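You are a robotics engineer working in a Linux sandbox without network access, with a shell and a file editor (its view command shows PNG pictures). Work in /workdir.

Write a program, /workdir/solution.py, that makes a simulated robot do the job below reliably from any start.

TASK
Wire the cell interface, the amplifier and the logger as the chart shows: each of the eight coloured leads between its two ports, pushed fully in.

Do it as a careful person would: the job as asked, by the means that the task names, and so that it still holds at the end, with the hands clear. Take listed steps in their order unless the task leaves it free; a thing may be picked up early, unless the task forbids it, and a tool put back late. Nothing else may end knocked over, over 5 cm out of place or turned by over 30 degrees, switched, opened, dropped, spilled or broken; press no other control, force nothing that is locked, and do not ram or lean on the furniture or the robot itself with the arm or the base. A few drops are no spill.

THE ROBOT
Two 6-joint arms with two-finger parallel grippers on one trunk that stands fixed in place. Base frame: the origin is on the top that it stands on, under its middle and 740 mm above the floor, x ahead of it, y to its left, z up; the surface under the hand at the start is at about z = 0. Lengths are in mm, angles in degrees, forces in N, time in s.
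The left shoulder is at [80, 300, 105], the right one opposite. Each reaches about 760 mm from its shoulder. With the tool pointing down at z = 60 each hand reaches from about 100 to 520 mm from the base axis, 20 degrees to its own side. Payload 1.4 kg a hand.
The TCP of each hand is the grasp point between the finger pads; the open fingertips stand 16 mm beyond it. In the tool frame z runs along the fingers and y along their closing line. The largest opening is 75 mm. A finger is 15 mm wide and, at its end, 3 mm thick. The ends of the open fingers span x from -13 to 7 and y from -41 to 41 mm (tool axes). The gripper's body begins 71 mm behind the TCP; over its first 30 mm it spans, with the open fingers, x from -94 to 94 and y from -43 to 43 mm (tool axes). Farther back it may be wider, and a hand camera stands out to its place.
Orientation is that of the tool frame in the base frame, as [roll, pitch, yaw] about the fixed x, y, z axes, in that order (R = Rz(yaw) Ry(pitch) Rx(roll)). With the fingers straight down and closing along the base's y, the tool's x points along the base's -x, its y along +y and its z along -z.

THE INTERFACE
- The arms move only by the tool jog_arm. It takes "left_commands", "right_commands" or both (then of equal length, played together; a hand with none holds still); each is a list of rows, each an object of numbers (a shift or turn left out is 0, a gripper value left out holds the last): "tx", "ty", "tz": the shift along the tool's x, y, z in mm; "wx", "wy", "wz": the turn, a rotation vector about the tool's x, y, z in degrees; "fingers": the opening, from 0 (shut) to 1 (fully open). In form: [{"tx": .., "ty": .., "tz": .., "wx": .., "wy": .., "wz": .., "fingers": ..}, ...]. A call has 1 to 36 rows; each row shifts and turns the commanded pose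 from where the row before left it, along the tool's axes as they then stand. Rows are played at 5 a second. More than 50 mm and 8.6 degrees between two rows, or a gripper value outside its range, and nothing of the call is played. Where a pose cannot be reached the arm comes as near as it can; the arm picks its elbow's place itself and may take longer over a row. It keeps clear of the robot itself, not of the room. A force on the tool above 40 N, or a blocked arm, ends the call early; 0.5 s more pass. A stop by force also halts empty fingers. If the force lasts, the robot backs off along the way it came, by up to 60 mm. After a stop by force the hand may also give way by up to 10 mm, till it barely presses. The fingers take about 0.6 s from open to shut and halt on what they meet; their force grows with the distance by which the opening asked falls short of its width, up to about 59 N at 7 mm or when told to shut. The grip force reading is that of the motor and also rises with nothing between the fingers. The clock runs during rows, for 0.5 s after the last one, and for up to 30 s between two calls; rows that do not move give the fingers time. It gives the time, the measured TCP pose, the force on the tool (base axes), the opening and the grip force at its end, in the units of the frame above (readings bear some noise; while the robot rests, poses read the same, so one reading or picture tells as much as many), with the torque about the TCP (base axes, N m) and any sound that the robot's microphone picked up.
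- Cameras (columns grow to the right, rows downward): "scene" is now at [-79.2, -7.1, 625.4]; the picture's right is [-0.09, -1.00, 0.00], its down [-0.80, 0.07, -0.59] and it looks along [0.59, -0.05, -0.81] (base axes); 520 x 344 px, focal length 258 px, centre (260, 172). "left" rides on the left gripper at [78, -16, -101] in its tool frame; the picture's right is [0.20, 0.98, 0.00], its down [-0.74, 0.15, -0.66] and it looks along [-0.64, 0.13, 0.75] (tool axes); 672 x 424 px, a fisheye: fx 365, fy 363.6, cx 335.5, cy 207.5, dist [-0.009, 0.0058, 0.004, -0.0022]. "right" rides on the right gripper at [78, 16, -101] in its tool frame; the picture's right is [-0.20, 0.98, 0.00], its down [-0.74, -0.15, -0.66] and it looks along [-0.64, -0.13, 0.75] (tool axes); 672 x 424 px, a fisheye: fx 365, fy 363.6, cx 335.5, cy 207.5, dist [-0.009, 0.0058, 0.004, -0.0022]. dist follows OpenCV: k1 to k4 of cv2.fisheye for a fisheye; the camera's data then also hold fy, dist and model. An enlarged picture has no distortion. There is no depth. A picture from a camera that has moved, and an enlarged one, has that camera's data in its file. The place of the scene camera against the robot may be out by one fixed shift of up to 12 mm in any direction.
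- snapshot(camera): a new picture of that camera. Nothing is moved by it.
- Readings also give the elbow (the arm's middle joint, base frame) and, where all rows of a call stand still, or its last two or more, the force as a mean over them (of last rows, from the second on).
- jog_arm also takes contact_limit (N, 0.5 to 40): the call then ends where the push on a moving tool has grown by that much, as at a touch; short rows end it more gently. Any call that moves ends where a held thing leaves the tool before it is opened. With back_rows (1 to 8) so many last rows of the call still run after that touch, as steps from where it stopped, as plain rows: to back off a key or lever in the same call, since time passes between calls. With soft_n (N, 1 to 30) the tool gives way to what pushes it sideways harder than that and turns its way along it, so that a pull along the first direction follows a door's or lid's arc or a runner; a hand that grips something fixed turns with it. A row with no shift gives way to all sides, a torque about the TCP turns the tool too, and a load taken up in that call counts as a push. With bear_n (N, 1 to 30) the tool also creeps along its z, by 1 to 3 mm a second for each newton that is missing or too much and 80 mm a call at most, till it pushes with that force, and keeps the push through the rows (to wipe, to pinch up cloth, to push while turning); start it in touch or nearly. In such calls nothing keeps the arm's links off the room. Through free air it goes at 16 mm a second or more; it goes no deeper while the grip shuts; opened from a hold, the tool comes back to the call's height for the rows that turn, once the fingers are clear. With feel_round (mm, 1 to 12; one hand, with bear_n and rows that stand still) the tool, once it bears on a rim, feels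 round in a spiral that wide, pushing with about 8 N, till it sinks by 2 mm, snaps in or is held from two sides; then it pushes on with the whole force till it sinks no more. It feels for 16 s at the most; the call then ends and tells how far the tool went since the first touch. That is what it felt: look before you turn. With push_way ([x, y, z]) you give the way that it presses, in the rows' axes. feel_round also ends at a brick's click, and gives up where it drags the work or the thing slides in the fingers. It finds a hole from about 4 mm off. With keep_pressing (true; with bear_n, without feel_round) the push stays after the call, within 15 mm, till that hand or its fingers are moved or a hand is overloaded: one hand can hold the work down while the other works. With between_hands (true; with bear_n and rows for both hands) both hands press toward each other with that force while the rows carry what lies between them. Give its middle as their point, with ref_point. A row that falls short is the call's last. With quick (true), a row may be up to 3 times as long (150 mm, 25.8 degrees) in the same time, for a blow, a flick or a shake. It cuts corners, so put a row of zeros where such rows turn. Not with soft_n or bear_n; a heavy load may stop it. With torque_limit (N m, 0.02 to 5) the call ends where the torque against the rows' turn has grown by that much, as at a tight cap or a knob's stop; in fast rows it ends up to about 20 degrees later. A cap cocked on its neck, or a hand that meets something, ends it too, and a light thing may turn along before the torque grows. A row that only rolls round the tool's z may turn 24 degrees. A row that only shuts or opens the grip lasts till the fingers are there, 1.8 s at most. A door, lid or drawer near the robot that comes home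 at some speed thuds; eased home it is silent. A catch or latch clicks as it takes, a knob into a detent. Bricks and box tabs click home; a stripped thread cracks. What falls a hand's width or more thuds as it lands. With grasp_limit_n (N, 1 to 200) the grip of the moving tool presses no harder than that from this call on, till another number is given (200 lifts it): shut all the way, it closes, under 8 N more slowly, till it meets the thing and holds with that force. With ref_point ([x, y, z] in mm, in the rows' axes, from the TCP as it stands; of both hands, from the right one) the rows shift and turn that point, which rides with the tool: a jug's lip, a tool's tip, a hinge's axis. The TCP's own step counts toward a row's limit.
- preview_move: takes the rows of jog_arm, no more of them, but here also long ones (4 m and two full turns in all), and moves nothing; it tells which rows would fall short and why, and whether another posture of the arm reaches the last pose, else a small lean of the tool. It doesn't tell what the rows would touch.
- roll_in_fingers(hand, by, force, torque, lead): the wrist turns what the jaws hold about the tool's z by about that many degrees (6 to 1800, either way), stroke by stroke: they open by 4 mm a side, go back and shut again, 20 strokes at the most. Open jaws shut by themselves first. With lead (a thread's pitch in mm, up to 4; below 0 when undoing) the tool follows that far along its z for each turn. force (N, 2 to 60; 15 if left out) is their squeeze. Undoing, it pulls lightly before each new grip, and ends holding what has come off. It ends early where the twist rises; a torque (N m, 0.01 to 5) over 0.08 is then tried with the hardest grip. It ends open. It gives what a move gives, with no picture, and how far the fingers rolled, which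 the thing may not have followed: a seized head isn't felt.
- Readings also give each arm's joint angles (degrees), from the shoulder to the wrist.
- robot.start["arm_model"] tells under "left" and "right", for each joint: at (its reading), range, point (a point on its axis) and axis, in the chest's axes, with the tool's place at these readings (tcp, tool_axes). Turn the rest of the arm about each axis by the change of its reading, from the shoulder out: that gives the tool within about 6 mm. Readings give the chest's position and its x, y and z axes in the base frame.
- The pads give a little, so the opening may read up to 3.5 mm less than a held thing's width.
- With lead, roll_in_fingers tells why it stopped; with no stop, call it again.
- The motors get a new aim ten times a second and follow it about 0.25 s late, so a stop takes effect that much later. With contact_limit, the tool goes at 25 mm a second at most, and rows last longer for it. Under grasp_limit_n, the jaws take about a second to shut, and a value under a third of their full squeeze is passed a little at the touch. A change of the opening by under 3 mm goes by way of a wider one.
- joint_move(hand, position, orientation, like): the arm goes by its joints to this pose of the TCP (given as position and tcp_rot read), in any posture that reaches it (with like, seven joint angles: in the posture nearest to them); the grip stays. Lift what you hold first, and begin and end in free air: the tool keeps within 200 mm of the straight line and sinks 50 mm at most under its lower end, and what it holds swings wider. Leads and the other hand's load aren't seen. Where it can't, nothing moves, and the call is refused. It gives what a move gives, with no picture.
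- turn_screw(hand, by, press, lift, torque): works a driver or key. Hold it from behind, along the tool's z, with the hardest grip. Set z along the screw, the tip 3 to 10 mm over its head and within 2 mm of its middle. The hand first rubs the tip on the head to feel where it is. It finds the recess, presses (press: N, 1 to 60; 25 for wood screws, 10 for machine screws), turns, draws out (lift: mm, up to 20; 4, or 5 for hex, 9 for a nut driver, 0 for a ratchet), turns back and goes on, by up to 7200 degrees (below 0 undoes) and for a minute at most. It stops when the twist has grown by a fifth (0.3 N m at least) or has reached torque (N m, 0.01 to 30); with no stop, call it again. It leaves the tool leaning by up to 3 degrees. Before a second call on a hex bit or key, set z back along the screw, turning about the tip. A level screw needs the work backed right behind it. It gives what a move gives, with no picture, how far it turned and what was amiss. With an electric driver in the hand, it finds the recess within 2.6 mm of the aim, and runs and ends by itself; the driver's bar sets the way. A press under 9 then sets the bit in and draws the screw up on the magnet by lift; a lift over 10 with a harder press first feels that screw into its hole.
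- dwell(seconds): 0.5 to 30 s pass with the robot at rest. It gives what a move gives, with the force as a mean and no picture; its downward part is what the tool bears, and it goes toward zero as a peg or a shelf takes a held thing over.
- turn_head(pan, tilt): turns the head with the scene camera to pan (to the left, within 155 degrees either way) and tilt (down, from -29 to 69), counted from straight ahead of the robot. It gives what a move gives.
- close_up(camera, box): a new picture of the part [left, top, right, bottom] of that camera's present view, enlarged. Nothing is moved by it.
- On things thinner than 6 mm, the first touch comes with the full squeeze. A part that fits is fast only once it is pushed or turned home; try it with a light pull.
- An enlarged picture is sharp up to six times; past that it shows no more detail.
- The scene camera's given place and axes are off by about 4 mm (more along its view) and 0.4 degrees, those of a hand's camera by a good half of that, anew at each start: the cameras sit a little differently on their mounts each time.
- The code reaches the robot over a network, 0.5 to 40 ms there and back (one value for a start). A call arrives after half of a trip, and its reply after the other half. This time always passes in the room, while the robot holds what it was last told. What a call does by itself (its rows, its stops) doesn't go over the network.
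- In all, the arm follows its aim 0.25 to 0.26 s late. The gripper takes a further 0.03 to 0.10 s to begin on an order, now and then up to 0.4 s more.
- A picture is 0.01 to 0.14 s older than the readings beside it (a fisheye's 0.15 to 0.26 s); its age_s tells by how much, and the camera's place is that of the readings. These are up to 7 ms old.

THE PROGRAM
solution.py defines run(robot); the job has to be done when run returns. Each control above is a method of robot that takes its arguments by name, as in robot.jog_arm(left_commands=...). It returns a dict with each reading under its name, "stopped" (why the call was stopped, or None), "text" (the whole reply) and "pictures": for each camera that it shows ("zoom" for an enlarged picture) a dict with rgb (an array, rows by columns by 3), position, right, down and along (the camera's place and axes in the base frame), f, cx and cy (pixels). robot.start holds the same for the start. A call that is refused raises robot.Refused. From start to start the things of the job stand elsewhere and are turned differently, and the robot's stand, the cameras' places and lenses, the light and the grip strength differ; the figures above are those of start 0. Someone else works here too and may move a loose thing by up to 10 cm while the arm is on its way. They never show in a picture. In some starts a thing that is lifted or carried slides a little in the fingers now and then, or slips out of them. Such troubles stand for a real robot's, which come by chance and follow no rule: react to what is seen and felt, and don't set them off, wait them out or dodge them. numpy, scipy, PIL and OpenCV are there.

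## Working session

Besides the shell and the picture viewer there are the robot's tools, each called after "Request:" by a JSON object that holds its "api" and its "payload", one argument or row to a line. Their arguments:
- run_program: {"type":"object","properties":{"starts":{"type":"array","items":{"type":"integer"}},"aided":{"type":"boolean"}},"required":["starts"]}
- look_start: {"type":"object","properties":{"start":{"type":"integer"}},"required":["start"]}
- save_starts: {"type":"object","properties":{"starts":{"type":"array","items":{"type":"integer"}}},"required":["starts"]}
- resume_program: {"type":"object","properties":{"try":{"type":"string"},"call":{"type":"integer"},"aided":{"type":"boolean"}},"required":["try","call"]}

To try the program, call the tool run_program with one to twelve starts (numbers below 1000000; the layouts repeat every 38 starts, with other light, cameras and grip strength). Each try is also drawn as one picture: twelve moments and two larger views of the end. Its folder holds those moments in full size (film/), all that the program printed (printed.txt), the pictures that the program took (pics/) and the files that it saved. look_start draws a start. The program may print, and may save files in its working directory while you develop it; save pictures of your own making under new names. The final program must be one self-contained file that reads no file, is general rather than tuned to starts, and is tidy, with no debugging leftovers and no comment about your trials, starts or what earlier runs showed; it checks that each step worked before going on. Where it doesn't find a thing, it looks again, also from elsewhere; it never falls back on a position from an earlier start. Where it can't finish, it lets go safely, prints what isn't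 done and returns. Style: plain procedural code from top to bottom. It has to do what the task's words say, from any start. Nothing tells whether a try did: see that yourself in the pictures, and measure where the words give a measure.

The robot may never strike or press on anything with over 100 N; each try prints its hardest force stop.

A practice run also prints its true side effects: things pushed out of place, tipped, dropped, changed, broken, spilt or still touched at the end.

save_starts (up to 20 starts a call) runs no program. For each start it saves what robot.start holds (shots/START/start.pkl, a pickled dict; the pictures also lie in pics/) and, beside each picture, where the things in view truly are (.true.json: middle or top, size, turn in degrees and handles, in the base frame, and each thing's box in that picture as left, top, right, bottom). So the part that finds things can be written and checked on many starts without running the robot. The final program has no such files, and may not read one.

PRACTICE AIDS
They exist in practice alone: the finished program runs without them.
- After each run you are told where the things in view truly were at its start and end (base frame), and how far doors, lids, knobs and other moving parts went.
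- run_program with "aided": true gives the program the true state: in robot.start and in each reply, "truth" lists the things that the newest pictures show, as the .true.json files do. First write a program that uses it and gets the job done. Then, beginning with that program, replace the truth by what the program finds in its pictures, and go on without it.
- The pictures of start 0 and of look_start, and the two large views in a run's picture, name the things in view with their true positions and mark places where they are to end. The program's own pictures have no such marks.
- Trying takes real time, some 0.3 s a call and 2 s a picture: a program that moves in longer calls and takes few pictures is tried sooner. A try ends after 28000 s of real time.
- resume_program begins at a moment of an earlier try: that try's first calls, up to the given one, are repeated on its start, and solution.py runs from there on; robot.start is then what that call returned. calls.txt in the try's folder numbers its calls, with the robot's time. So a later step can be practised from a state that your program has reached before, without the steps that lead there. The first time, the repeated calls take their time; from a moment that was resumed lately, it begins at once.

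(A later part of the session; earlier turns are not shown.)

```bash
cd /workdir && ls && wc -l parts/* dev/debug.py && cat dev/build.sh && cat parts/p1_geometry.py parts/p2_edges.py
```

```text
data
dev
parts
pics
runs
shots
solution.py
start0
tmp
  155 parts/p1_geometry.py
  175 parts/p2_edges.py
  299 parts/p3_belief.py
  153 parts/p4_motion.py
  162 parts/p5_handling.py
  250 parts/p6_plan.py
  125 dev/debug.py
 1319 total
#!/bin/bash
cd /workdir
if [ "$1" = final ]; then cat parts/p*.py > solution.py; else cat parts/p*.py dev/debug.py $1 > solution.py; fi
python -c "import ast;ast.parse(open('solution.py').read())" && wc -l solution.py
from collections import Counter
from types import SimpleNamespace

import cv2
import numpy as np
from scipy.spatial.transform import Rotation

# Lengths are in mm, angles in degrees, poses are 4x4 matrices.

# The chart: the two ports of each lead, as (box, place counted from the left).
INTERFACE, AMPLIFIER, LOGGER = 0, 1, 2
CHART = {
    'red': [(INTERFACE, 0), (AMPLIFIER, 1)],      # FX - 2
    'orange': [(INTERFACE, 1), (AMPLIFIER, 0)],   # FY - 1
    'yellow': [(INTERFACE, 2), (AMPLIFIER, 3)],   # FZ - 4
    'green': [(INTERFACE, 3), (AMPLIFIER, 2)],    # MX - 3
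    'blue': [(INTERFACE, 4), (AMPLIFIER, 5)],     # MY - 6
    'purple': [(INTERFACE, 5), (AMPLIFIER, 4)],   # MZ - 5
    'white': [(AMPLIFIER, 6), (LOGGER, 0)],       # OUT - IN
    'black': [(AMPLIFIER, 7), (LOGGER, 1)],       # SYNC - TRIG
}

HUES = {'red': 33, 'orange': 56, 'yellow': 78, 'green': 162, 'blue': 249, 'purple': 306}

# A box's frame sits in its first port, with x into the box and z up.
PORTS, BOX_HEIGHT, BOX_DEPTH = (6, 8, 2), (84, 94, 84), 125
PITCH, PORT_Z, DISC, PANEL_RIM = 32.0, 41.0, 12.05, 25.0

# A plug's frame sits in the middle of its square body, with x toward the pin.
HALF, TIP, COLLAR, TAIL, CABLE = 7.0, 29.7, 16.0, -21.0, 335.0

# The arms. Joint angles are counted alike for both, from the base to the wrist.
SIDE = {'left': 1, 'right': -1}
UPPER_ARM, FOREARM, FOREARM_BEND, WRIST = 264.0, 252.24, 13.76, 74.0
WRIST_TO_TCP = np.array([44.2, 0.0, 166.7])
JOINT_LOW = np.array([-140, -84, 12, -84, -82, -114.0])
JOINT_HIGH = np.array([140, 110, 168, 84, 82, 114.0])
PARKED = np.array([0, -55, 70, 62, 0, 0.0])
STIFFNESS = np.array([80, 80, 80, 40, 20, 20.0]) * 1000   # N mm a radian
FULL_OPENING = 75.0
LEAN = 42   # with this lean the fingers clear a panel and the camera clears the table


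class Trouble(Exception):
    """A step did not work; the hand withdraws and the scene is looked at anew."""


# ---------------------------------------------------------------- geometry

def turn(x=0.0, y=0.0, z=0.0):
    """Rotation matrix of a rotation vector."""
    return cv2.Rodrigues(np.radians([x, y, z]))[0]


def pose(rotation=np.eye(3), place=(0, 0, 0)):
    T = np.eye(4)
    T[:3, :3], T[:3, 3] = rotation, place
    return T


def inverse(T):
    return pose(T[:3, :3].T, -T[:3, :3].T @ T[:3, 3])


def apply(T, points):
    return np.asarray(points) @ T[:3, :3].T + T[:3, 3]


def from_vector(v):
    return pose(turn(*v[3:]), v[:3])


def to_vector(T):
    return np.r_[T[:3, 3], Rotation.from_matrix(T[:3, :3]).as_rotvec(degrees=True)]


def shifted(T, shift):
    return pose(T[:3, :3], T[:3, 3] + shift)


def level_pose(place, heading):
    return pose(turn(z=heading), place)


def heading_of(T):
    return np.degrees(np.arctan2(T[1, 0], T[0, 0]))


def tool_pose(place, heading, lean):
    """Fingers down, their tips leaning forward along the heading, the camera behind."""
    return pose(turn(z=heading) @ turn(y=180 - lean), place)


def links(hand, q):
    """Shoulder, elbow, end of the forearm, wrist point, and the pose of the tool."""
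    angles = np.radians([q[1], q[1] + q[2] - FOREARM_BEND, q[1] + q[2] + q[3]])
    lengths = np.array([UPPER_ARM, FOREARM, WRIST])
    out = np.cumsum(np.r_[20, lengths * np.sin(angles)])
    up = np.cumsum(np.r_[105, lengths * np.cos(angles)])
    swing = turn(z=q[0])
    points = np.c_[out, 0 * out, up] @ swing.T + [60, 300 * SIDE[hand], 0]
    R = swing @ turn(y=q[1] + q[2] + q[3]) @ turn(x=q[4]) @ turn(z=q[5])
    return points, pose(R, points[3] + R @ WRIST_TO_TCP)


def forward(hand, q):
    return links(hand, q)[1]


def jacobian(hand, q, point):
    """How a point of the tool moves with each joint, in mm a radian."""
    points, T = links(hand, q)
    across = turn(z=q[0])[:, 1]
    axes = np.array([[0, 0, 1], across, across, across, T[:3, :3] @ turn(z=-q[5])[:, 0], T[:3, 2]])
    return np.cross(axes, apply(T, point) - np.array([[60, 300 * SIDE[hand], 0], *points, points[3]])).T


def joints_for(hand, T):
    """Joint angles for a tool pose; the elbow is straight where the pose is too far off."""
    w = T[:3, 3] - T[:3, :3] @ WRIST_TO_TCP - [60, 300 * SIDE[hand], 105]
    swing = np.degrees(np.arctan2(w[1], w[0]))
    M = turn(z=-swing) @ T[:3, :3]
    pitch = np.arctan2(M[0, 2], M[2, 2]) % (2 * np.pi)
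    out, up = np.hypot(w[0], w[1]) - 20 - WRIST * np.sin(pitch), w[2] - WRIST * np.cos(pitch)
    bend = np.arccos(np.clip((out ** 2 + up ** 2 - UPPER_ARM ** 2 - FOREARM ** 2)
                             / (2 * UPPER_ARM * FOREARM), -1, 1))
    shoulder = np.degrees(np.arctan2(out, up)
                          - np.arctan2(FOREARM * np.sin(bend), UPPER_ARM + FOREARM * np.cos(bend)))
    elbow = np.degrees(bend) + FOREARM_BEND
    return np.array([swing, shoulder, elbow, np.degrees(pitch) - shoulder - elbow,
                     np.degrees(np.arcsin(np.clip(-M[1, 2], -1, 1))),
                     np.degrees(np.arctan2(M[1, 0], M[1, 1]))])


def read_pose(reply, hand):
    return pose(Rotation.from_euler('xyz', reply[hand + '_tcp_rot'], degrees=True).as_matrix(),
                reply[hand + '_position'])


def grid_of(*axes):
    return np.stack(np.meshgrid(*axes, indexing='ij'), -1).astype(float)


def points_of(*axes):
    return grid_of(*axes).reshape(-1, len(axes))


def steps(reach, step):
    return np.arange(-round(reach / step), round(reach / step) + 1) * step


def box_span(box):
    """The lowest and the highest corner of a box, in its frame."""
    return np.array([[0, -PANEL_RIM - PITCH * (PORTS[box] - 1), -PORT_Z],
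                     [BOX_DEPTH, PANEL_RIM, BOX_HEIGHT[box] - PORT_Z]])


# ---------------------------------------------------------------- matching shapes to pictures

def given_pose(picture):
    return pose(np.array([picture['right'], picture['down'], picture['along']]).T, picture['position'])


def pixels(picture, points):
    """Where points show in an undistorted picture, whose camera stands at picture['pose']."""
    local = apply(inverse(picture['pose']), points)
    return local[..., :2] / np.maximum(local[..., 2:], 1.0) * picture['f'] + [picture['cx'], picture['cy']]


def sample(image, at):
    at = np.asarray(at, np.float32)
    return cv2.remap(image, at[..., 0], at[..., 1], cv2.INTER_LINEAR)


def crop(picture, point, half):
    left, top = np.maximum(pixels(picture, point) - half, 0).astype(int)
    return dict(picture, rgb=picture['rgb'][top:top + 2 * half, left:left + 2 * half],
                cx=picture['cx'] - left, cy=picture['cy'] - top)


def silhouettes(picture, solids):
    """1 where the picture shows one of the convex solids, each given by its corners."""
    mask = np.zeros(picture['rgb'].shape[:2], np.uint8)
    for corners in solids:
        cv2.fillConvexPoly(mask, cv2.convexHull(pixels(picture, corners).clip(-9999, 9999).astype(np.int32)), 1)
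    return mask


def logarithm(picture, blur):
    return cv2.GaussianBlur(np.log(picture['rgb'].astype(np.float32) + 8), (0, 0), blur)


def edge_field(picture, blur):
    """The way across the edge at each pixel, as a vector at twice its angle; short if it is faint."""
    image = logarithm(picture, blur)
    gx, gy = cv2.Sobel(image, -1, 1, 0) / 8, cv2.Sobel(image, -1, 0, 1) / 8
    field = np.dstack([(gx * gx - gy * gy).sum(2), (2 * gx * gy).sum(2)])
    return field / (np.linalg.norm(field, axis=2, keepdims=True) + (0.03 / blur) ** 2)


def normals_in(picture, points, tangents):
    along = pixels(picture, points + 0.1 * tangents) - pixels(picture, points)
    along /= np.linalg.norm(along, axis=-1, keepdims=True) + 1e-9
    return np.stack([along[..., 1], -along[..., 0]], -1)


def edge_scores(picture, field, T, outline, shifts):
    """How well an outline at the pose T lies on the picture's edges, for each of the shifts."""
    points, tangents = apply(T, outline[0]), outline[1] @ T[:3, :3].T
    across = normals_in(picture, points + shifts.mean(0), tangents)
    wanted = np.c_[across[:, 0] ** 2 - across[:, 1] ** 2, 2 * across[:, 0] * across[:, 1]]
    found = sample(field, pixels(picture, points + shifts[:, None]))
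    return np.maximum(np.einsum('spk,pk->sp', found, wanted), 0).mean(1)


def fit_edges(picture, start, outline, reaches, give):
    """Moves a pose till its outline lies on the edges. give: how far it may be off, in its own axes.

    Returns the pose, the information that the picture holds about it, and the share of the outline found.
    """
    image, (points, tangents) = logarithm(picture, 1.0), outline
    firmness, moved = np.diag(1 / np.square(give)), np.zeros(6)
    for reach in reaches:
        T = start @ from_vector(moved)
        at = pixels(picture, apply(T, points))
        across = normals_in(picture, apply(T, points), tangents @ T[:3, :3].T)
        offsets = steps(reach + 1, 0.5)
        lines = sample(image, at[:, None] + offsets[:, None] * across[:, None])
        slope, offsets = np.linalg.norm(lines[:, 2:] - lines[:, :-2], axis=2), offsets[2:-2]
        before, here, after = slope[:, :-2], slope[:, 1:-1], slope[:, 2:]
        peaks = np.sqrt(here) * ((here >= before) & (here >= after)) * np.exp(-(offsets / reach) ** 2)
        best = (np.arange(len(at)), peaks.argmax(1))
        bend = np.minimum(before[best] - 2 * here[best] + after[best], -1e-6)
        target = (at * across).sum(1) + offsets[best[1]] + 0.25 * (before[best] - after[best]) / bend
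        inside = np.all((at > reach + 2) & (at < np.array(image.shape[1::-1]) - reach - 3), 1)
        seen = inside & (peaks[best] > 0) & (here[best] > 0.012)
        for _ in range(3):
            misses = np.array([(pixels(picture, apply(start @ from_vector(moved + nudge), points)) * across).sum(1)
                               - target for nudge in np.r_[np.zeros((1, 6)), 0.01 * np.eye(6)]])
            miss, slopes = misses[0], (misses[1:] - misses[0]) / 0.01
            weight = 0.5 * seen / (1 + (miss / max(0.7, reach / 3)) ** 2) ** 2
            information = (slopes * weight) @ slopes.T
            moved -= np.linalg.solve(information + firmness, slopes @ (weight * miss) + firmness @ moved)
    return start @ from_vector(moved), information, np.mean(seen & (abs(miss) < 1)) / max(inside.mean(), 0.2)


def disc_outline(places, dots=40):
    """Points on the rims of the discs at these places in a row, and the rims' directions there."""
    angle = np.tile(np.arange(dots) * 2 * np.pi / dots, len(places))
    middle = -PITCH * np.repeat(places, dots)
    return (np.c_[0 * angle, middle + DISC * np.cos(angle), DISC * np.sin(angle)],
            np.c_[0 * angle, -np.sin(angle), np.cos(angle)])


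def behind_body(points, eye):
    """Which points a plug's body hides from the eye; all in the plug's frame."""
    way = eye - points
    way /= np.linalg.norm(way, axis=1, keepdims=True)
    walls = (np.array([[[-10.5, -6.6, -6.6]], [[10.0, 6.6, 6.6]]]) - points) / (way + 1e-9)
    return walls.max(0).min(1) > np.maximum(walls.min(0).max(1), 0)


def plug_outline(eye, spacing):
    """Points on the edges of a plug that show from the eye, and the edges' directions there."""
    profile = np.array([(-12, 0), (-12, 5), (-10, HALF), (10, HALF), (11.2, 5.8), (11.2, 0)])
    rise = np.diff(profile, axis=0)
    sides = [turn(x=90 * k) for k in range(4)]
    facing = [[(R.T @ eye - [x, 0, half]) @ [-dh, 0, dx] > 0 for (x, half), (dx, dh) in zip(profile, rise)]
              for R in sides]
    edges = []
    for k, R in enumerate(sides):
        for i, (x, half) in enumerate(profile[1:-1], 1):
            if facing[k][i - 1] or facing[k][i]:
                edges.append((R @ [x, -half, half], R @ [x, half, half]))
            if i < 4 and (facing[k][i] or facing[k - 1][i]):
                edges.append((R @ [x, half, half], R @ profile[i + 1, [0, 1, 1]]))
    aside = np.array([0, -eye[2], eye[1]]) / np.hypot(eye[1], eye[2])
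    for x0, r0, x1, r1 in ((TAIL, 2.9, -12, 4.3), (11.2, 6, COLLAR, 6), (COLLAR, 1.75, TIP - 2, 1.75)):
        edges += [([x0, 0, 0] + sign * r0 * aside, [x1, 0, 0] + sign * r1 * aside) for sign in (1, -1)]
    points, tangents = [], []
    for a, b in edges:
        length = np.linalg.norm(b - a)
        count = round(length * np.linalg.norm(np.cross(b - a, eye)) / length / np.linalg.norm(eye) / spacing)
        points += [a + (b - a) * (k + 0.5) / count for k in range(count)]
        tangents += [(b - a) / length] * count
    shown = ~behind_body(np.array(points), eye)
    return np.array(points)[shown], np.array(tangents)[shown]


def eye_of(picture, T):
    return apply(inverse(T), picture['pose'][:3, 3])


def colour_masks(rgb, ground):
    """For each lead, where a picture has its colour; ground is the colour of the bare table."""
    ratio = (rgb + np.float32(1)) / (ground + np.float32(1))
    red, green, blue = ratio[..., 0], ratio[..., 1], ratio[..., 2]
    a, b, light = 0.866 * (red - green), (red + green) / 2 - blue, ratio.max(2)
    hue, vivid = np.degrees(np.arctan2(b, a)), np.hypot(a, b) / light
    masks = {colour: (vivid > 0.28) & (abs((hue - middle + 180) % 360 - 180) < (11 if middle < 90 else 25))
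             for colour, middle in HUES.items()}
    masks['white'] = (vivid < 0.22) & (light > 1.2)
    masks['black'] = (vivid < 0.3) & (light < 0.6)
    return masks


def colour_scores(picture, mask, T, shifts):
    """How well a plug at T fits a mask, for each shift: filled body and tail, bare pin and flanks."""
    body = points_of(steps(8, 4), steps(5, 5), steps(5, 5))
    tail = points_of([-14, -17, -20, -23], [0], [0])
    pin = points_of([14, 17, 20, 23], [0], [0])
    flanks = points_of(steps(8, 4), [-10, 10], [-3, 3])
    scores = 0
    for points, weight in ((body, 1.0), (tail, 0.25), (pin, -0.25), (flanks, -0.3)):
        points = points if points is body else points[~behind_body(points, eye_of(picture, T))]
        if len(points):
            scores = scores + weight * sample(mask, pixels(picture, apply(T, points) + shifts[:, None])).mean(1)
    return scores


def search_plug(picture, field, mask, poses, shifts, spacing=2.0):
    """The best of the poses with the best of the shifts, and its score. mask may be None."""
    best = (-1, None)
    for T in poses:
        scores = edge_scores(picture, field, T, plug_outline(eye_of(picture, T), spacing), shifts)
        if mask is not None:
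            scores = scores + colour_scores(picture, mask, T, shifts)
        if scores.max() > best[0]:
            best = (scores.max(), shifted(T, shifts[scores.argmax()]))
    return best
```

```bash
cd /workdir && cat parts/p3_belief.py
```

```text
# ---------------------------------------------------------------- calibration

# One Kalman filter holds, for each arm, the offsets of its joints, their sag under the hand's weight and
# the error of its camera's mount; then the error of the scene camera; then x, y and heading of each box.
ARM_AT, MOUNT_AT, BOXES_AT = {'left': 0, 'right': 18}, {'left': 12, 'right': 30, 'scene': 36}, 42
ARM_DOUBT = [1.5, 2, 2, 2, 2, 2.5] + [1] * 6 + [0.7, 0.7, 1, 0.25, 0.25, 0.25]
FIRST_DOUBT = ARM_DOUBT * 2 + [7, 7, 8, 0.5, 0.5, 0.5] + [30, 30, 8] * 3


def joint_errors(belief, hand, q):
    offsets, sags = belief[ARM_AT[hand]:ARM_AT[hand] + 12].reshape(2, 6)
    return offsets + sags * jacobian(hand, q, [-30, 0, -110])[2] / 300


def true_pose(belief, hand, read):
    q = joints_for(hand, read)
    return forward(hand, q + joint_errors(belief, hand, q))


def reading_for(belief, hand, T):
    """What the arm reads when its tool truly is at T."""
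    q = joints_for(hand, T)
    return forward(hand, q - joint_errors(belief, hand, q - joint_errors(belief, hand, q)))


def where(job, hand):
    return true_pose(job.belief, hand, read_pose(job.reply, hand))


def camera_pose(job, belief, picture):
    camera = picture['camera']
    error = from_vector(belief[MOUNT_AT[camera]:MOUNT_AT[camera] + 6])
    if camera == 'scene':
        return given_pose(picture) @ error
    return true_pose(belief, camera, picture['read']) @ job.mount[camera] @ error


def port_pose(belief, port):
    x, y, heading = belief[BOXES_AT + 3 * port[0]:][:3]
    return level_pose([x, y, PORT_Z], heading) @ pose(place=[0, -PITCH * port[1], 0])


def seat_pose(job, port):
    """The pose of a plug that is fully in."""
    return port_pose(job.belief, port) @ pose(place=[-COLLAR, 0, 0])


def learn(job, picture, port, seen, information):
    """Corrects the belief by the pose at which a picture showed a port."""
    measured = inverse(picture['pose']) @ seen

    def miss(belief):
        return to_vector(inverse(measured) @ inverse(camera_pose(job, belief, picture)) @ port_pose(belief, port))

    belief, at = job.belief, MOUNT_AT[picture['camera']]
    for _ in range(2):
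        missed = miss(belief)
        slopes = np.array([miss(belief + nudge) - missed for nudge in 0.01 * np.eye(len(belief))]).T / 0.01
        play = slopes[:, at:at + 6] * ([0.6, 0.6, 0.6, 0.3, 0.3, 0.3] if picture['camera'] in SIDE else 0.03)
        noise = (2 * np.linalg.inv(information + 1e-3 * np.eye(6)) + play @ play.T
                 + np.diag([0.5, 0.2, 0.5, 0.3, 1.0, 0.4]) ** 2)
        gain = job.doubt @ slopes.T @ np.linalg.inv(slopes @ job.doubt @ slopes.T + noise)
        belief = job.belief - gain @ (missed - slopes @ (belief - job.belief))
    job.belief, job.doubt = belief, job.doubt - gain @ slopes @ job.doubt


# ---------------------------------------------------------------- the view from the head

TABLE = grid_of(np.arange(0, 560), np.arange(-780, 781), [HALF])[:, :, 0]


def scene_view(job, region, focus=900):
    """One sharp picture of a region (a list of points), pieced together from enlargements."""
    whole = dict(job.robot.snapshot(camera='scene')['pictures']['scene'], camera='scene')
    whole['pose'] = camera_pose(job, job.belief, whole)
    size, zoom = np.array(whole['rgb'].shape[1::-1]), focus / whole['f']
    at, last = pixels(whole, region) * zoom, np.floor(size * zoom - size)
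    low = np.clip(at.min(0), 0, last).astype(int)
    high = np.clip(at.max(0) - size, low, last).astype(int)
    view = dict(whole, rgb=np.zeros((*(high - low + size)[::-1], 3), np.uint8), f=focus,
                cx=whole['cx'] * zoom - low[0], cy=whole['cy'] * zoom - low[1])
    for corner in points_of(*[np.linspace(a, b, int(np.ceil((b - a) / (n - 6))) + 1)
                              for a, b, n in zip(low, high, size)]):
        tile = job.robot.close_up(camera='scene', box=(np.r_[corner, corner + size] / zoom).tolist())
        tile = tile['pictures']['zoom']
        scale = focus / tile['f']
        place = np.array([[scale, 0, view['cx'] - scale * tile['cx']], [0, scale, view['cy'] - scale * tile['cy']]])
        cv2.warpAffine(tile['rgb'], place, view['rgb'].shape[1::-1], view['rgb'], cv2.INTER_LINEAR,
                       cv2.BORDER_TRANSPARENT)
    return view


def table_view(job):
    sides = (-750, 750) if job.wall is None else (job.wall, job.wall + 1200)
    return scene_view(job, [[x, y, z] for x, z in ((25, 0), (500, 90)) for y in sides])


def find_boxes(view):
    """The poses of the three boxes, by the rows of discs on their panels; None if one is missing."""
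    step, field = 1.5, edge_field(view, 1.2)
    spots = grid_of(np.arange(280, 540, step), np.arange(-540, 580, step), [PORT_Z])[:, :, 0]
    discs = {}
    for heading in range(-30, 31, 15):
        T, outline = level_pose((0, 0, 0), heading), disc_outline([0], 20)
        score = np.hstack([edge_scores(view, field, T, outline, strip.reshape(-1, 3)).reshape(strip.shape[:2])
                           for strip in np.array_split(spots, 24, axis=1)])
        discs[heading] = cv2.GaussianBlur(cv2.dilate(score, np.ones((3, 3))), (0, 0), 0.8)
    light = sum(sample(logarithm(view, 1.5).mean(2), pixels(view, spots + [0, y, 0])) for y in (-7, 7)) / 2

    def at_port(image, heading, place):
        way = turn(z=heading)[1::-1, 1] * PITCH / step
        return cv2.warpAffine(image, np.c_[np.eye(2), place * way], image.shape[::-1])

    boxes = {}
    for box in (AMPLIFIER, INTERFACE, LOGGER):
        allowed, best = 1, 0.7
        if box != AMPLIFIER:
            beside = apply(inverse(boxes[AMPLIFIER]), spots)
            gap = beside[..., 1] - 5 * PITCH if box == INTERFACE else -beside[..., 1] - 7 * PITCH
            allowed = (gap > 35) & (gap < 160) & (abs(beside[..., 0]) < 120)
        for heading in range(-36, 37):
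            score = np.mean([at_port(discs[round(heading / 15) * 15], heading, k) for k in range(PORTS[box])], 0)
            if box == AMPLIFIER:   # its last two discs are white and black
                score += 0.15 * np.clip(at_port(light, heading, 6) - at_port(light, heading, 7), 0, 1)
            score *= allowed
            if score.max() > best:
                best, boxes[box] = score.max(), level_pose(spots.reshape(-1, 3)[score.argmax()], heading)
        if box not in boxes:
            return None
    return boxes


def find_wall(view):
    """The y of the line where the table meets the wall on the right."""
    strip = TABLE[200:, :420] * [1, 1, 0]
    at = pixels(view, strip)
    slope = abs(cv2.Sobel(sample(logarithm(view, 1.0).mean(2), at), -1, 1, 0))
    return strip[0, np.median(slope * (at[..., 0] < view['rgb'].shape[1] - 5), axis=0).argmax(), 1]


def hidden_table(job, view):
    """Where the boxes or the plugs in them hide the table, and where the robot's black and white parts do."""
    rack = [apply(port_pose(job.belief, (box, 0)), points_of(*box_span(box).T)) for box in range(3)]
    rack += [apply(seat_pose(job, port), points_of([-14, 16], [-8, 8], [-8, 8])) for port in job.seated]
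    robot = [points_of([-50, 50], [-50, 50], [0, 40])]
    for side in SIDE.values():
        robot.append(points_of([20, 97], [195 * side, 350 * side], [0, 5]))
        robot.append(points_of([-20, 118], [258 * side, 342 * side], [0, 140]))
    at = pixels(view, TABLE)
    outside = (TABLE[..., 1] < job.wall + 8) | (TABLE[..., 1] > job.wall + 1180)
    return (sample(1 - silhouettes(view, rack), at) == 0) | outside, sample(silhouettes(view, robot), at) > 0


def find_plugs(job, view):
    """The loose plugs of the unfinished leads, and for each lead where the view has it on the table."""
    above = sample(view['rgb'], pixels(view, TABLE))
    ground, (rack, robot) = cv2.medianBlur(above, 51), hidden_table(job, view)
    leads = {colour: (mask & ~rack & (~robot | (colour in HUES))).astype(np.float32)
             for colour, mask in colour_masks(above, ground).items()}
    shifts, plugs = points_of(steps(6, 1.5), steps(6, 1.5), [0]), []
    for colour, ports in CHART.items():
        missing = sum(port not in job.seated for port in ports)
        filled, found = cv2.GaussianBlur(leads[colour], (0, 0), 5), []
        while missing and filled.max() > 0.48 and len(found) < 10:
            spot = np.unravel_index(filled.argmax(), filled.shape)
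            cv2.circle(filled, spot[::-1], 19, 0, -1)
            near = crop(view, TABLE[spot], 60)
            field, mask = edge_field(near, 1.0), colour_masks(near['rgb'], ground[spot])[colour].astype(np.float32)
            T = search_plug(near, field, mask, [level_pose(TABLE[spot], h) for h in range(0, 360, 12)], shifts)[1]
            found.append(search_plug(near, field, mask, [T @ pose(turn(z=h)) for h in steps(9, 3)], shifts / 3, 1.0))
        kept = []
        for score, T in sorted(found, key=lambda pair: -pair[0]):
            if score > 1.15 and all(np.linalg.norm(T[:3, 3] - other.pose[:3, 3]) > 15 for other in kept):
                kept.append(SimpleNamespace(colour=colour, pose=T, score=score))
        plugs += kept[:missing]
    return plugs, leads


def on_table(image, points):
    """The values of a map of the table at some points."""
    return sample(image, (np.asarray(points) - TABLE[0, 0])[None, :, 1::-1])[0]


# ---------------------------------------------------------------- the view from a hand

FINGER = np.array([(7, 16, 3), (-5, 16, 3), (7, -12, 7), (-31, -12, 7), (7, -56, 25), (-52, -34, 16)])  # x, z, thick


def hand_view(job, hand, point, half):
    """An enlarged picture from a hand's camera, round a point given in the tool's frame."""
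    whole = job.robot.start['pictures'][hand]
    way = apply(inverse(job.mount[hand]), point)
    aside = np.hypot(way[0], way[1]) + 1e-9
    middle = way[:2] / aside * np.arctan2(aside, way[2]) * whole['f'] + [whole['cx'], whole['cy']]
    middle = np.clip(middle, half, np.array(whole['rgb'].shape[1::-1]) - half)
    picture = job.robot.close_up(camera=hand, box=np.r_[middle - half, middle + half].tolist())['pictures']['zoom']
    picture = dict(picture, camera=hand, read=given_pose(picture) @ inverse(job.given_mount[hand]))
    return dict(picture, pose=camera_pose(job, job.belief, picture), tool=true_pose(job.belief, hand, picture['read']))


def measure_mount(job, hand):
    """Finds where a hand's camera truly sits, by the tips of the open fingers against the wall."""
    tips = np.array([[7, 39.2, 16], [7, -39.2, 16]])
    picture = dict(hand_view(job, hand, tips.mean(0), 150), pose=job.mount[hand])
    grey, sums, targets = cv2.GaussianBlur(picture['rgb'].mean(2), (0, 0), 1), 0, 0
    for tip, (u, v) in zip(tips, pixels(picture, tips).astype(int)):
        left, top = max(u - 60, 0), max(v - 60, 0)
        window = grey[top:v + 60, left:u + 60]
        dark = window < (np.median(window[:10]) + np.percentile(window, 2)) / 2
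        row = np.argmax(dark.sum(1) >= 4)
        if row == 0:
            return
        column = np.nonzero(dark[row:row + 4])[1].mean()
        ray = job.mount[hand][:3, :3] @ [left + column - picture['cx'], top + row - picture['cy'], picture['f']]
        across = np.eye(3) - np.outer(ray, ray) / (ray @ ray)
        sums, targets = sums + across, targets + across @ tip
    place = np.linalg.solve(sums, targets)
    if np.linalg.norm(place - job.mount[hand][:3, 3]) < 12:
        job.mount[hand] = pose(job.mount[hand][:3, :3], place)


def unhidden(job, picture, T, outline, plugs=()):
    """The part of an outline at the pose T that neither the fingers nor these plugs hide."""
    half = job.reply[picture['camera'] + '_gripper_width'] / 2
    solids = [apply(picture['tool'], [(x, side * (half + y), z) for x, z, thick in FINGER for y in (0, thick)])
              for side in (1, -1)]
    solids += [apply(plug, points_of([-12, 15], [-7.5, 7.5], [-7.5, 7.5])) for plug in plugs]
    shown = sample(1 - silhouettes(picture, solids), pixels(picture, apply(T, outline[0]))[None])[0] > 0
    return outline[0][shown], outline[1][shown]


def sight_port(job, picture, port, expected, reach, plugs=()):
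    """The pose of a port in a hand's picture, and the information on it. reach: how far off it may be."""
    plugs = [*plugs, *(expected @ inverse(port_pose(job.belief, port)) @ seat_pose(job, other)
                       for other in job.seated)]
    places = np.arange(PORTS[port[0]]) - port[1]
    outline = unhidden(job, picture, expected, disc_outline(places, 16 if reach > 15 else 40), plugs)
    if len(outline[0]) < 12:
        raise Trouble('the panel is hidden')
    step = 1.5 if reach > 15 else 0.5
    scale = picture['f'] / np.linalg.norm(eye_of(picture, expected))
    field = edge_field(picture, 0.7 * step * scale)
    shifts = points_of([0], steps(reach, step), steps(reach, step)) @ expected[:3, :3].T
    toward = -eye_of(picture, expected) / np.linalg.norm(eye_of(picture, expected))
    best = -1
    for depth, roll in points_of(steps(reach / 2, 3 * reach / 8 + 2), steps(reach / 6, 2)):
        T = expected @ pose(turn(*(roll * toward)), depth * toward)
        scores = edge_scores(picture, field, T, outline, shifts)
        if scores.max() > best:
            best, found = scores.max(), shifted(T, shifts[scores.argmax()])
    outline = unhidden(job, picture, found, disc_outline(places, 60), plugs)
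    loose = reach / 10 + 0.7
    found, information, share = fit_edges(picture, found, outline, (6, 4, 3, 2, 2), (5, 5, 5, loose, loose, loose))
    if share < 0.4:
        raise Trouble('the panel is not seen well')
    return found, information


def sight_lying_plug(job, picture, plug):
    """The pose of a plug on the table in a hand's picture."""
    around = apply(plug.pose, points_of(steps(30, 5), [-25, -20, -15, 15, 20, 25], [-HALF]))
    ground = np.median(sample(picture['rgb'], pixels(picture, around)[None])[0], axis=0)
    masks = colour_masks(picture['rgb'], ground)
    mask = masks[plug.colour] if plug.colour != 'white' else ~np.any([masks[c] for c in masks if c != 'white'], 0)
    mask = cv2.GaussianBlur(mask.astype(np.float32), (0, 0), 2)
    level = plug.pose[:3, :3].T
    T = search_plug(picture, edge_field(picture, 4), mask, [plug.pose @ pose(turn(z=h)) for h in steps(21, 7)],
                    points_of(steps(16, 1.6), steps(12, 0.8), [0]) @ level)[1]
    toward = -eye_of(picture, T) / np.linalg.norm(eye_of(picture, T))
    poses = [T @ pose(turn(x=roll, z=h), depth * toward)
             for depth, roll, h in points_of(steps(6, 3), steps(4, 4), steps(4, 4))]
    score, T = search_plug(picture, edge_field(picture, 2), mask, poses,
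                           points_of(steps(2, 0.5), steps(1, 0.33), [0]) @ level, 1.0)
    outline = unhidden(job, picture, T, plug_outline(eye_of(picture, T), 0.6))
    if score < 0.9 or len(outline[0]) < 40:
        raise Trouble('the plug is not where it was')
    T, _, share = fit_edges(picture, T, outline, (5, 4, 3, 2, 2), (3, 3, 2, 4, 3, 4))
    if share < 0.35:
        raise Trouble('the plug is not seen well')
    return T


def sight_held_plug(job, picture, grip, reach):
    """The pose of the held plug in the tool's frame. It may have slid or tipped between the pads by reach."""
    start = picture['tool'] @ grip
    toward = -eye_of(picture, start) / np.linalg.norm(eye_of(picture, start))
    poses = [start @ pose(turn(y=pitch), depth * toward)
             for depth, pitch in points_of(steps(reach, 2), steps(2 * reach, 2))]
    shifts = points_of([0], steps(1.2, 0.3), steps(reach, 0.3)) @ start[:3, :3].T
    T = search_plug(picture, edge_field(picture, 2), None, poses, shifts, 1.0)[1]
    outline = unhidden(job, picture, T, plug_outline(eye_of(picture, T), 0.5))
    if len(outline[0]) < 40:
        raise Trouble('the plug is hidden in the fingers')
    T, _, share = fit_edges(picture, T, outline, (4, 3, 2, 2), (2, 1, 2, 0.7, 3, 0.4))
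    if share < 0.35:
        raise Trouble('the plug is not seen well in the fingers')
    return inverse(picture['tool']) @ T
```

```bash
cd /workdir && cat parts/p4_motion.py parts/p5_handling.py
```

```text
# ---------------------------------------------------------------- moving

def hand_balls(hand, opening, grip):
    """Balls (x, y, z, radius) that fill the hand and the plug that it holds, in the tool's frame."""
    finger = [(5, 14, 2), (-4, 14, 2), (4, 2, 3), (-15, 2, 3), (3, -12, 4), (-12, -12, 4), (-27, -12, 4),
              (-1, -34, 8), (-22, -34, 8), (-44, -34, 8), (-5, -56, 12), (-30, -56, 12), (-56, -56, 12), (-82, -62, 12)]
    balls = [(x, side * (opening / 2 + r), z, r) for x, z, r in finger for side in (1, -1)]
    balls += points_of(np.linspace(-88, 1, 5), np.linspace(-37, 37, 4), [-77, -95], [7]).tolist()
    balls += [(-44, 0, -125, 38), (-44, 0, -165, 42), (15, 0, -118, 10), (45, -8 * SIDE[hand], -112, 10),
              (78, -16 * SIDE[hand], -101, 18)]
    if grip is not None:
        balls += [(*apply(grip, [x, 0, 0]), r) for x, r in ((-15, 6), (-4, 9), (6, 9), (19, 3), (TIP - 2, 2))]
    return np.array(balls)


def obstacles(job):
    """All that an arm must keep off, as blocks: inverse poses, middles and half sizes. The bases come last."""
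    blocks = [(port_pose(job.belief, (box, 0)), box_span(box)) for box in range(3)]
    blocks += [(port_pose(job.belief, port), [[-48, -8, -12], [0, 8, 8]]) for port in job.seated]
    behind = port_pose(job.belief, (AMPLIFIER, 0))[0, 3] + BOX_DEPTH
    spans = [[[behind, -2000, 0], [2000, 2000, 2000]], [[-2000, -2000, 0], [2000, job.wall + 10, 2000]],
             [[-40, -40, 0], [40, 40, 2000]], [[-140, -90, 540], [40, 90, 2000]]]
    spans += [[[5, 300 * side - 50, 0], [118, 300 * side + 50, 145]] for side in SIDE.values()]
    blocks += [(np.eye(4), span) for span in spans]
    spans = np.array([span for _, span in blocks], float)
    return np.array([inverse(T) for T, _ in blocks]), spans.mean(1), (spans[:, 1] - spans[:, 0]) / 2


def room(blocks, hand, q, balls):
    """The least distance of the arm from the blocks, and the least height of its hand."""
    points, T = links(hand, q)
    upper = np.linspace(points[0], points[1], 5)[1:]
    centres = np.r_[upper, np.linspace(points[1], points[2], 6)[1:], points[3:], apply(T, balls[:, :3])]
    radii = np.r_[40, 40, 40, 50, np.full(6, 48), balls[:, 3]]
    local = np.einsum('bij,nj->bni', blocks[0][:, :3, :3], centres) + blocks[0][:, None, :3, 3]
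    beyond = abs(local - blocks[1][:, None]) - blocks[2][:, None]
    distances = np.linalg.norm(np.maximum(beyond, 0), axis=2) + np.minimum(beyond.max(2), 0) - radii
    distances[-2:, :len(upper)] = np.inf
    return distances.min(), (centres[:, 2] - radii).min()


def reach_joints(job, hand, T):
    """The joint angles for a true pose; None if they are out of range."""
    q = joints_for(hand, T)
    read = q - joint_errors(job.belief, hand, q)
    return q if min(q[2], read[2]) > 24 and np.all((read > JOINT_LOW) & (read < JOINT_HIGH)) else None


def fits(job, blocks, hand, poses, balls, margin=3.0):
    for T in poses:
        q = reach_joints(job, hand, T)
        if q is None or room(blocks, hand, q, balls)[0] < margin:
            return False
    return True


def row_count(A, B, pace):
    step = to_vector(inverse(A) @ B)
    return max(np.linalg.norm(step[:3]) / pace, np.linalg.norm(step[3:]) / 7.5)


def play(job, hand, aims, pace=45, opening=None, rest=1):
    """Commands the poses one after the other, along straight lines of at most pace mm a row."""
    poses = [job.aim[hand]]
    for aim in aims:
        last = poses[-1]
        count, step = int(row_count(last, aim, pace)) + 1, to_vector(inverse(last) @ aim)
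        poses += [last @ from_vector(step * k / count) for k in range(1, count + 1)]
    poses += poses[-1:] * rest
    rows = [dict(zip(('tx', 'ty', 'tz', 'wx', 'wy', 'wz'), to_vector(inverse(A) @ B).tolist()))
            for A, B in zip(poses, poses[1:])]
    if opening is not None:
        rows[0]['fingers'] = opening / FULL_OPENING
    for first in range(0, len(rows), 36):
        job.reply = job.robot.jog_arm(**{hand + '_commands': rows[first:first + 36]})
        if job.reply['stopped']:
            job.aim[hand] = read_pose(job.reply, hand)
            raise Trouble(f"the {hand} arm was stopped: {job.reply['stopped']}")
    job.aim[hand] = poses[-1]


def nudge(job, hand, goal, pace=10, read=None):
    """A short, straight move by as much as the tool (as last read, or at read) is off the true pose goal."""
    read = read_pose(job.reply, hand) if read is None else read
    play(job, hand, [job.aim[hand] @ inverse(read) @ reading_for(job.belief, hand, goal)], pace)


def set_fingers(job, hand, opening):
    play(job, hand, [], opening=opening, rest=3)
    return job.reply[hand + '_gripper_width']


def sweep(hand, stops, pace):
    """Joint angles from stop to stop, one set a row."""
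    path = []
    for a, b in zip(stops, stops[1:]):
        probes = [forward(hand, q) for q in np.linspace(a, b, 6)]
        count = int(5.2 * max(row_count(A, B, pace) for A, B in zip(probes, probes[1:]))) + 1
        path += list(np.linspace(a, b, count + 1)[1:])
    return path


def detours(job, hand, start, goal):
    """Lists of stops between two postures, the plainest first."""
    yield []
    for lift in (30, 70, 120):
        raised = [reach_joints(job, hand, shifted(forward(hand, q), [-0.5 * lift, 0, lift])) for q in (start, goal)]
        raised = [q for q in raised if q is not None]
        yield from [[q] for q in raised] + [raised]
    chance = np.random.default_rng(0)
    for spread in np.linspace(0.1, 1, 200):
        yield [start + (goal - start) * share + spread * (chance.uniform(0, 0.5) * (PARKED - start)
                                                          + chance.normal(0, 20, 6)) for share in (0.2, 0.8)]


def route(job, hand, start, goal, balls, pace, allowed=None):
    """Joint angles, one set a row, that lead clear of all things; None if there is no such way."""
    blocks = obstacles(job)
    least = np.min([(12, 25)] + [np.array(room(blocks, hand, q, balls)) - 1.5 for q in (start, goal)], axis=0)
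    for stops in detours(job, hand, start, goal):
        if all(np.all((q > JOINT_LOW + 4) & (q < JOINT_HIGH - 4)) and q[2] > 24 for q in stops):
            path = sweep(hand, [start, *stops, goal], pace)
            if all(np.all(room(blocks, hand, q, balls) >= least) and (allowed is None or allowed(forward(hand, q)))
                   for q in path):
                return path
    return None


def travel(job, hand, goals, opening=None, anchor=None):
    """Takes the tool through true poses, clear of all things; a held plug stays within its lead of the anchor."""
    grip = job.grip[hand]
    balls = hand_balls(hand, max(job.reply[hand + '_gripper_width'], opening or 0), grip)
    stops = [joints_for(hand, T) for T in (where(job, hand), *goals)]

    def slack(T):
        return np.inf if anchor is None else CABLE - np.linalg.norm(apply(T @ grip, [TAIL, 0, 0]) - anchor)

    tightest, path = min(0, slack(where(job, hand)) - 3), []
    for start, goal in zip(stops, stops[1:]):
        part = route(job, hand, start, goal, balls, 42 if grip is None else 24, lambda T: slack(T) >= tightest)
        if part is None:
            raise Trouble(f'the {hand} arm finds no free way')
        path += part
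    play(job, hand, [reading_for(job.belief, hand, forward(hand, q)) for q in path], 48, opening, rest=2)
    if row_count(read_pose(job.reply, hand), job.aim[hand], 15) > 1:
        job.aim[hand] = read_pose(job.reply, hand)
        raise Trouble(f'the {hand} arm fell short')


def park(job, hand):
    travel(job, hand, [forward(hand, PARKED)])


# ---------------------------------------------------------------- handling a plug

FULL_DEPTH = TIP - COLLAR


def grasp_pose(plug, twist, lean, gap=3.2):
    """The tool on a plug, turned against it by twist, with the fingertips gap above the plug's underside."""
    heading = heading_of(plug) + twist
    T = tool_pose(plug[:3, 3], heading, lean)
    corner = turn(z=heading) @ [0.2 * (lean - LEAN) - 1, 0, gap - HALF]
    return shifted(T, corner - T[:3, :3] @ [7, 0, 16])


def grip_after(plug, twist, T):
    """The pose of a plug in the tool's frame, once the fingers at T have shut on it and squared it."""
    pitch = -np.degrees(np.arcsin(plug[2, 0]))
    heading = heading_of(plug) + (twist + 90) % 180 - 90
    return inverse(T) @ pose(turn(z=heading) @ turn(y=pitch), plug[:3, 3])


def opening_for(twist):
    return 25 + 0.3 * abs((twist + 90) % 180 - 90)


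def hover(T):
    return shifted(T, [0, 0, 34])


def at_depth(port, depth, rise=0.0):
    """The pose of a plug whose tip is so deep in the port with this pose."""
    return port @ pose(place=[depth - TIP, 0, rise])


def staged(port):
    return at_depth(port, -22, 16)


USUAL_GRIP = inverse(grasp_pose(np.eye(4), 0, LEAN))


def holds_plug(job, hand):
    return 11.3 < job.reply[hand + '_gripper_width'] < 14.6


def pick(job, hand, plug, twist, lean, gap):
    opening = opening_for(twist)
    travel(job, hand, [hover(grasp_pose(plug.pose, twist, lean))], opening)
    picture = hand_view(job, hand, apply(inverse(where(job, hand)), plug.pose[:3, 3]), 95)
    seen = sight_lying_plug(job, picture, plug)
    T = grasp_pose(seen, twist, lean, gap)
    if not fits(job, obstacles(job), hand, [T], hand_balls(hand, opening, None), 1.0):
        raise Trouble('there is no room for the hand')
    nudge(job, hand, shifted(T, [0, 0, 12]), 12, picture['read'])
    nudge(job, hand, T, 6)
    if np.linalg.norm(where(job, hand)[:3, 3] - T[:3, 3]) > 1.2:
        nudge(job, hand, T, 6)
    T = where(job, hand)
    width = set_fingers(job, hand, 0)
    if not holds_plug(job, hand):
        set_fingers(job, hand, opening)
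        raise Trouble(f'the fingers shut on {width} mm')
    job.grip[hand] = grip_after(seen, twist, T)
    nudge(job, hand, shifted(T, [0, 0, 45]), 12)
    if not holds_plug(job, hand):
        raise Trouble('the plug slipped out')


def lay_down(job, hand, spot, anchor):
    """Lays the held plug on the table at the pose spot."""
    travel(job, hand, [hover(spot @ inverse(job.grip[hand]))], anchor=anchor)
    nudge(job, hand, shifted(spot, [0, 0, 2.5]) @ inverse(job.grip[hand]), 8)
    set_fingers(job, hand, 28)
    job.grip[hand] = None


def sight_both(job, hand, port, last, reach):
    """Looks at the held plug and its port: the picture, the port's pose, its information, and the tip in it."""
    picture = hand_view(job, hand, USUAL_GRIP[:3, 3], 120)
    job.grip[hand] = sight_held_plug(job, picture, job.grip[hand], reach)
    plug = picture['tool'] @ job.grip[hand]
    expected = pose(port_pose(job.belief, port)[:3, :3], last[:3, 3])
    seen, information = sight_port(job, picture, port, expected, reach + 2, [plug])
    return picture, seen, information, apply(inverse(seen) @ plug, [TIP, 0, 0])


def align(job, hand, port):
    """Brings the pin to just before the hole; returns the port's pose as seen from there."""
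    seen = port_pose(job.belief, port)
    for attempt in range(9):
        picture, seen, information, tip = sight_both(job, hand, port, seen, 2 if attempt else 6)
        if attempt == 0:
            job.lessons.append((picture, port, seen, information))
            poses = [at_depth(seen, FULL_DEPTH) @ inverse(job.grip[hand])]
            if not fits(job, obstacles(job), hand, poses, hand_balls(hand, 14, None), -1.0):
                raise Trouble('the plug sits badly in the fingers')
        elif tip[0] > -4 and np.hypot(*tip[1:]) < 0.35 + 0.05 * attempt:
            return seen
        nudge(job, hand, at_depth(seen, -2.5 if attempt else -5) @ inverse(job.grip[hand]), 8, picture['read'])
    raise Trouble('the pin does not come to rest before the hole')


def push_home(job, hand, port, seen):
    """Pushes the plug in with a growing force along its axis, till it snaps or is seen to be fully in."""
    trailing = job.aim[hand] @ inverse(read_pose(job.reply, hand))
    in_tool, last = job.grip[hand], seen
    depth = apply(inverse(seen) @ where(job, hand) @ in_tool, [TIP, 0, 0])[0]

    def press(goal, force):
        """The joints are springs: each is commanded past its place by its share of the force."""
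        q = joints_for(hand, reading_for(job.belief, hand, at_depth(seen, goal) @ inverse(in_tool)))
        torques = jacobian(hand, q, in_tool[:3, 3]).T @ seen[:3, 0] * force
        play(job, hand, [trailing @ forward(hand, q + np.degrees(torques / STIFFNESS))], 3)

    force, snapped = 1.0, False
    while force < (28 if depth > 2 else 9) and not snapped and depth < FULL_DEPTH - 0.4:
        press(min(depth + 5, FULL_DEPTH), force)
        snapped = 'snap' in str(job.reply.get('heard'))
        _, last, _, tip = sight_both(job, hand, port, last, 2)
        force += 0.5 if tip[0] > depth + 3 else 3.5
        depth = tip[0]
    if not snapped and depth < FULL_DEPTH - 1.2:
        press(-8, 0)
        return False
    press(FULL_DEPTH, force + 2)
    press(FULL_DEPTH, 0)
    return True


def back_away(job, hand, port):
    set_fingers(job, hand, 24)
    job.grip[hand] = None
    nudge(job, hand, shifted(where(job, hand), port_pose(job.belief, port)[:3, :3] @ [-14, 0, 36]), 10)


def seated_depth(job, hand, port):
    """How deep the plug sits in a port, seen from above and behind it; None if there is none."""
    expected = port_pose(job.belief, port)
    picture = hand_view(job, hand, apply(inverse(where(job, hand)), seat_pose(job, port)[:3, 3]), 110)
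    seen = sight_port(job, picture, port, expected, 6, [seat_pose(job, port)])[0]
    poses = [at_depth(seen, FULL_DEPTH) @ pose(turn(x=roll)) for roll in steps(42, 6)]
    shifts = points_of(np.arange(-12, 2, 0.4), [0], steps(0.4, 0.4)) @ seen[:3, :3].T
    T = search_plug(picture, edge_field(picture, 2), None, poses, shifts, 1.0)[1]
    outline = unhidden(job, picture, T, plug_outline(eye_of(picture, T), 0.5))
    T, _, share = fit_edges(picture, T, outline, (4, 3, 2, 2), (2, 0.3, 0.3, 4, 1.5, 1.5))
    return apply(inverse(seen) @ T, [TIP, 0, 0])[0] if share > 0.35 else None


def plug_in(job, hand, colour, port, stops, anchor):
    """Carries the held plug by way of the stops (poses of it) to its port and pushes it in."""
    stops = [*stops, staged(port_pose(job.belief, port))]
    travel(job, hand, [stop @ inverse(job.grip[hand]) for stop in stops], anchor=anchor)
    for _ in range(3):
        if not holds_plug(job, hand):
            raise Trouble('the plug slipped out')
        if push_home(job, hand, port, align(job, hand, port)):
            job.seated[port] = colour
            back_away(job, hand, port)
            seated_depth(job, hand, port)
            return
    raise Trouble('the plug does not go in')
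```

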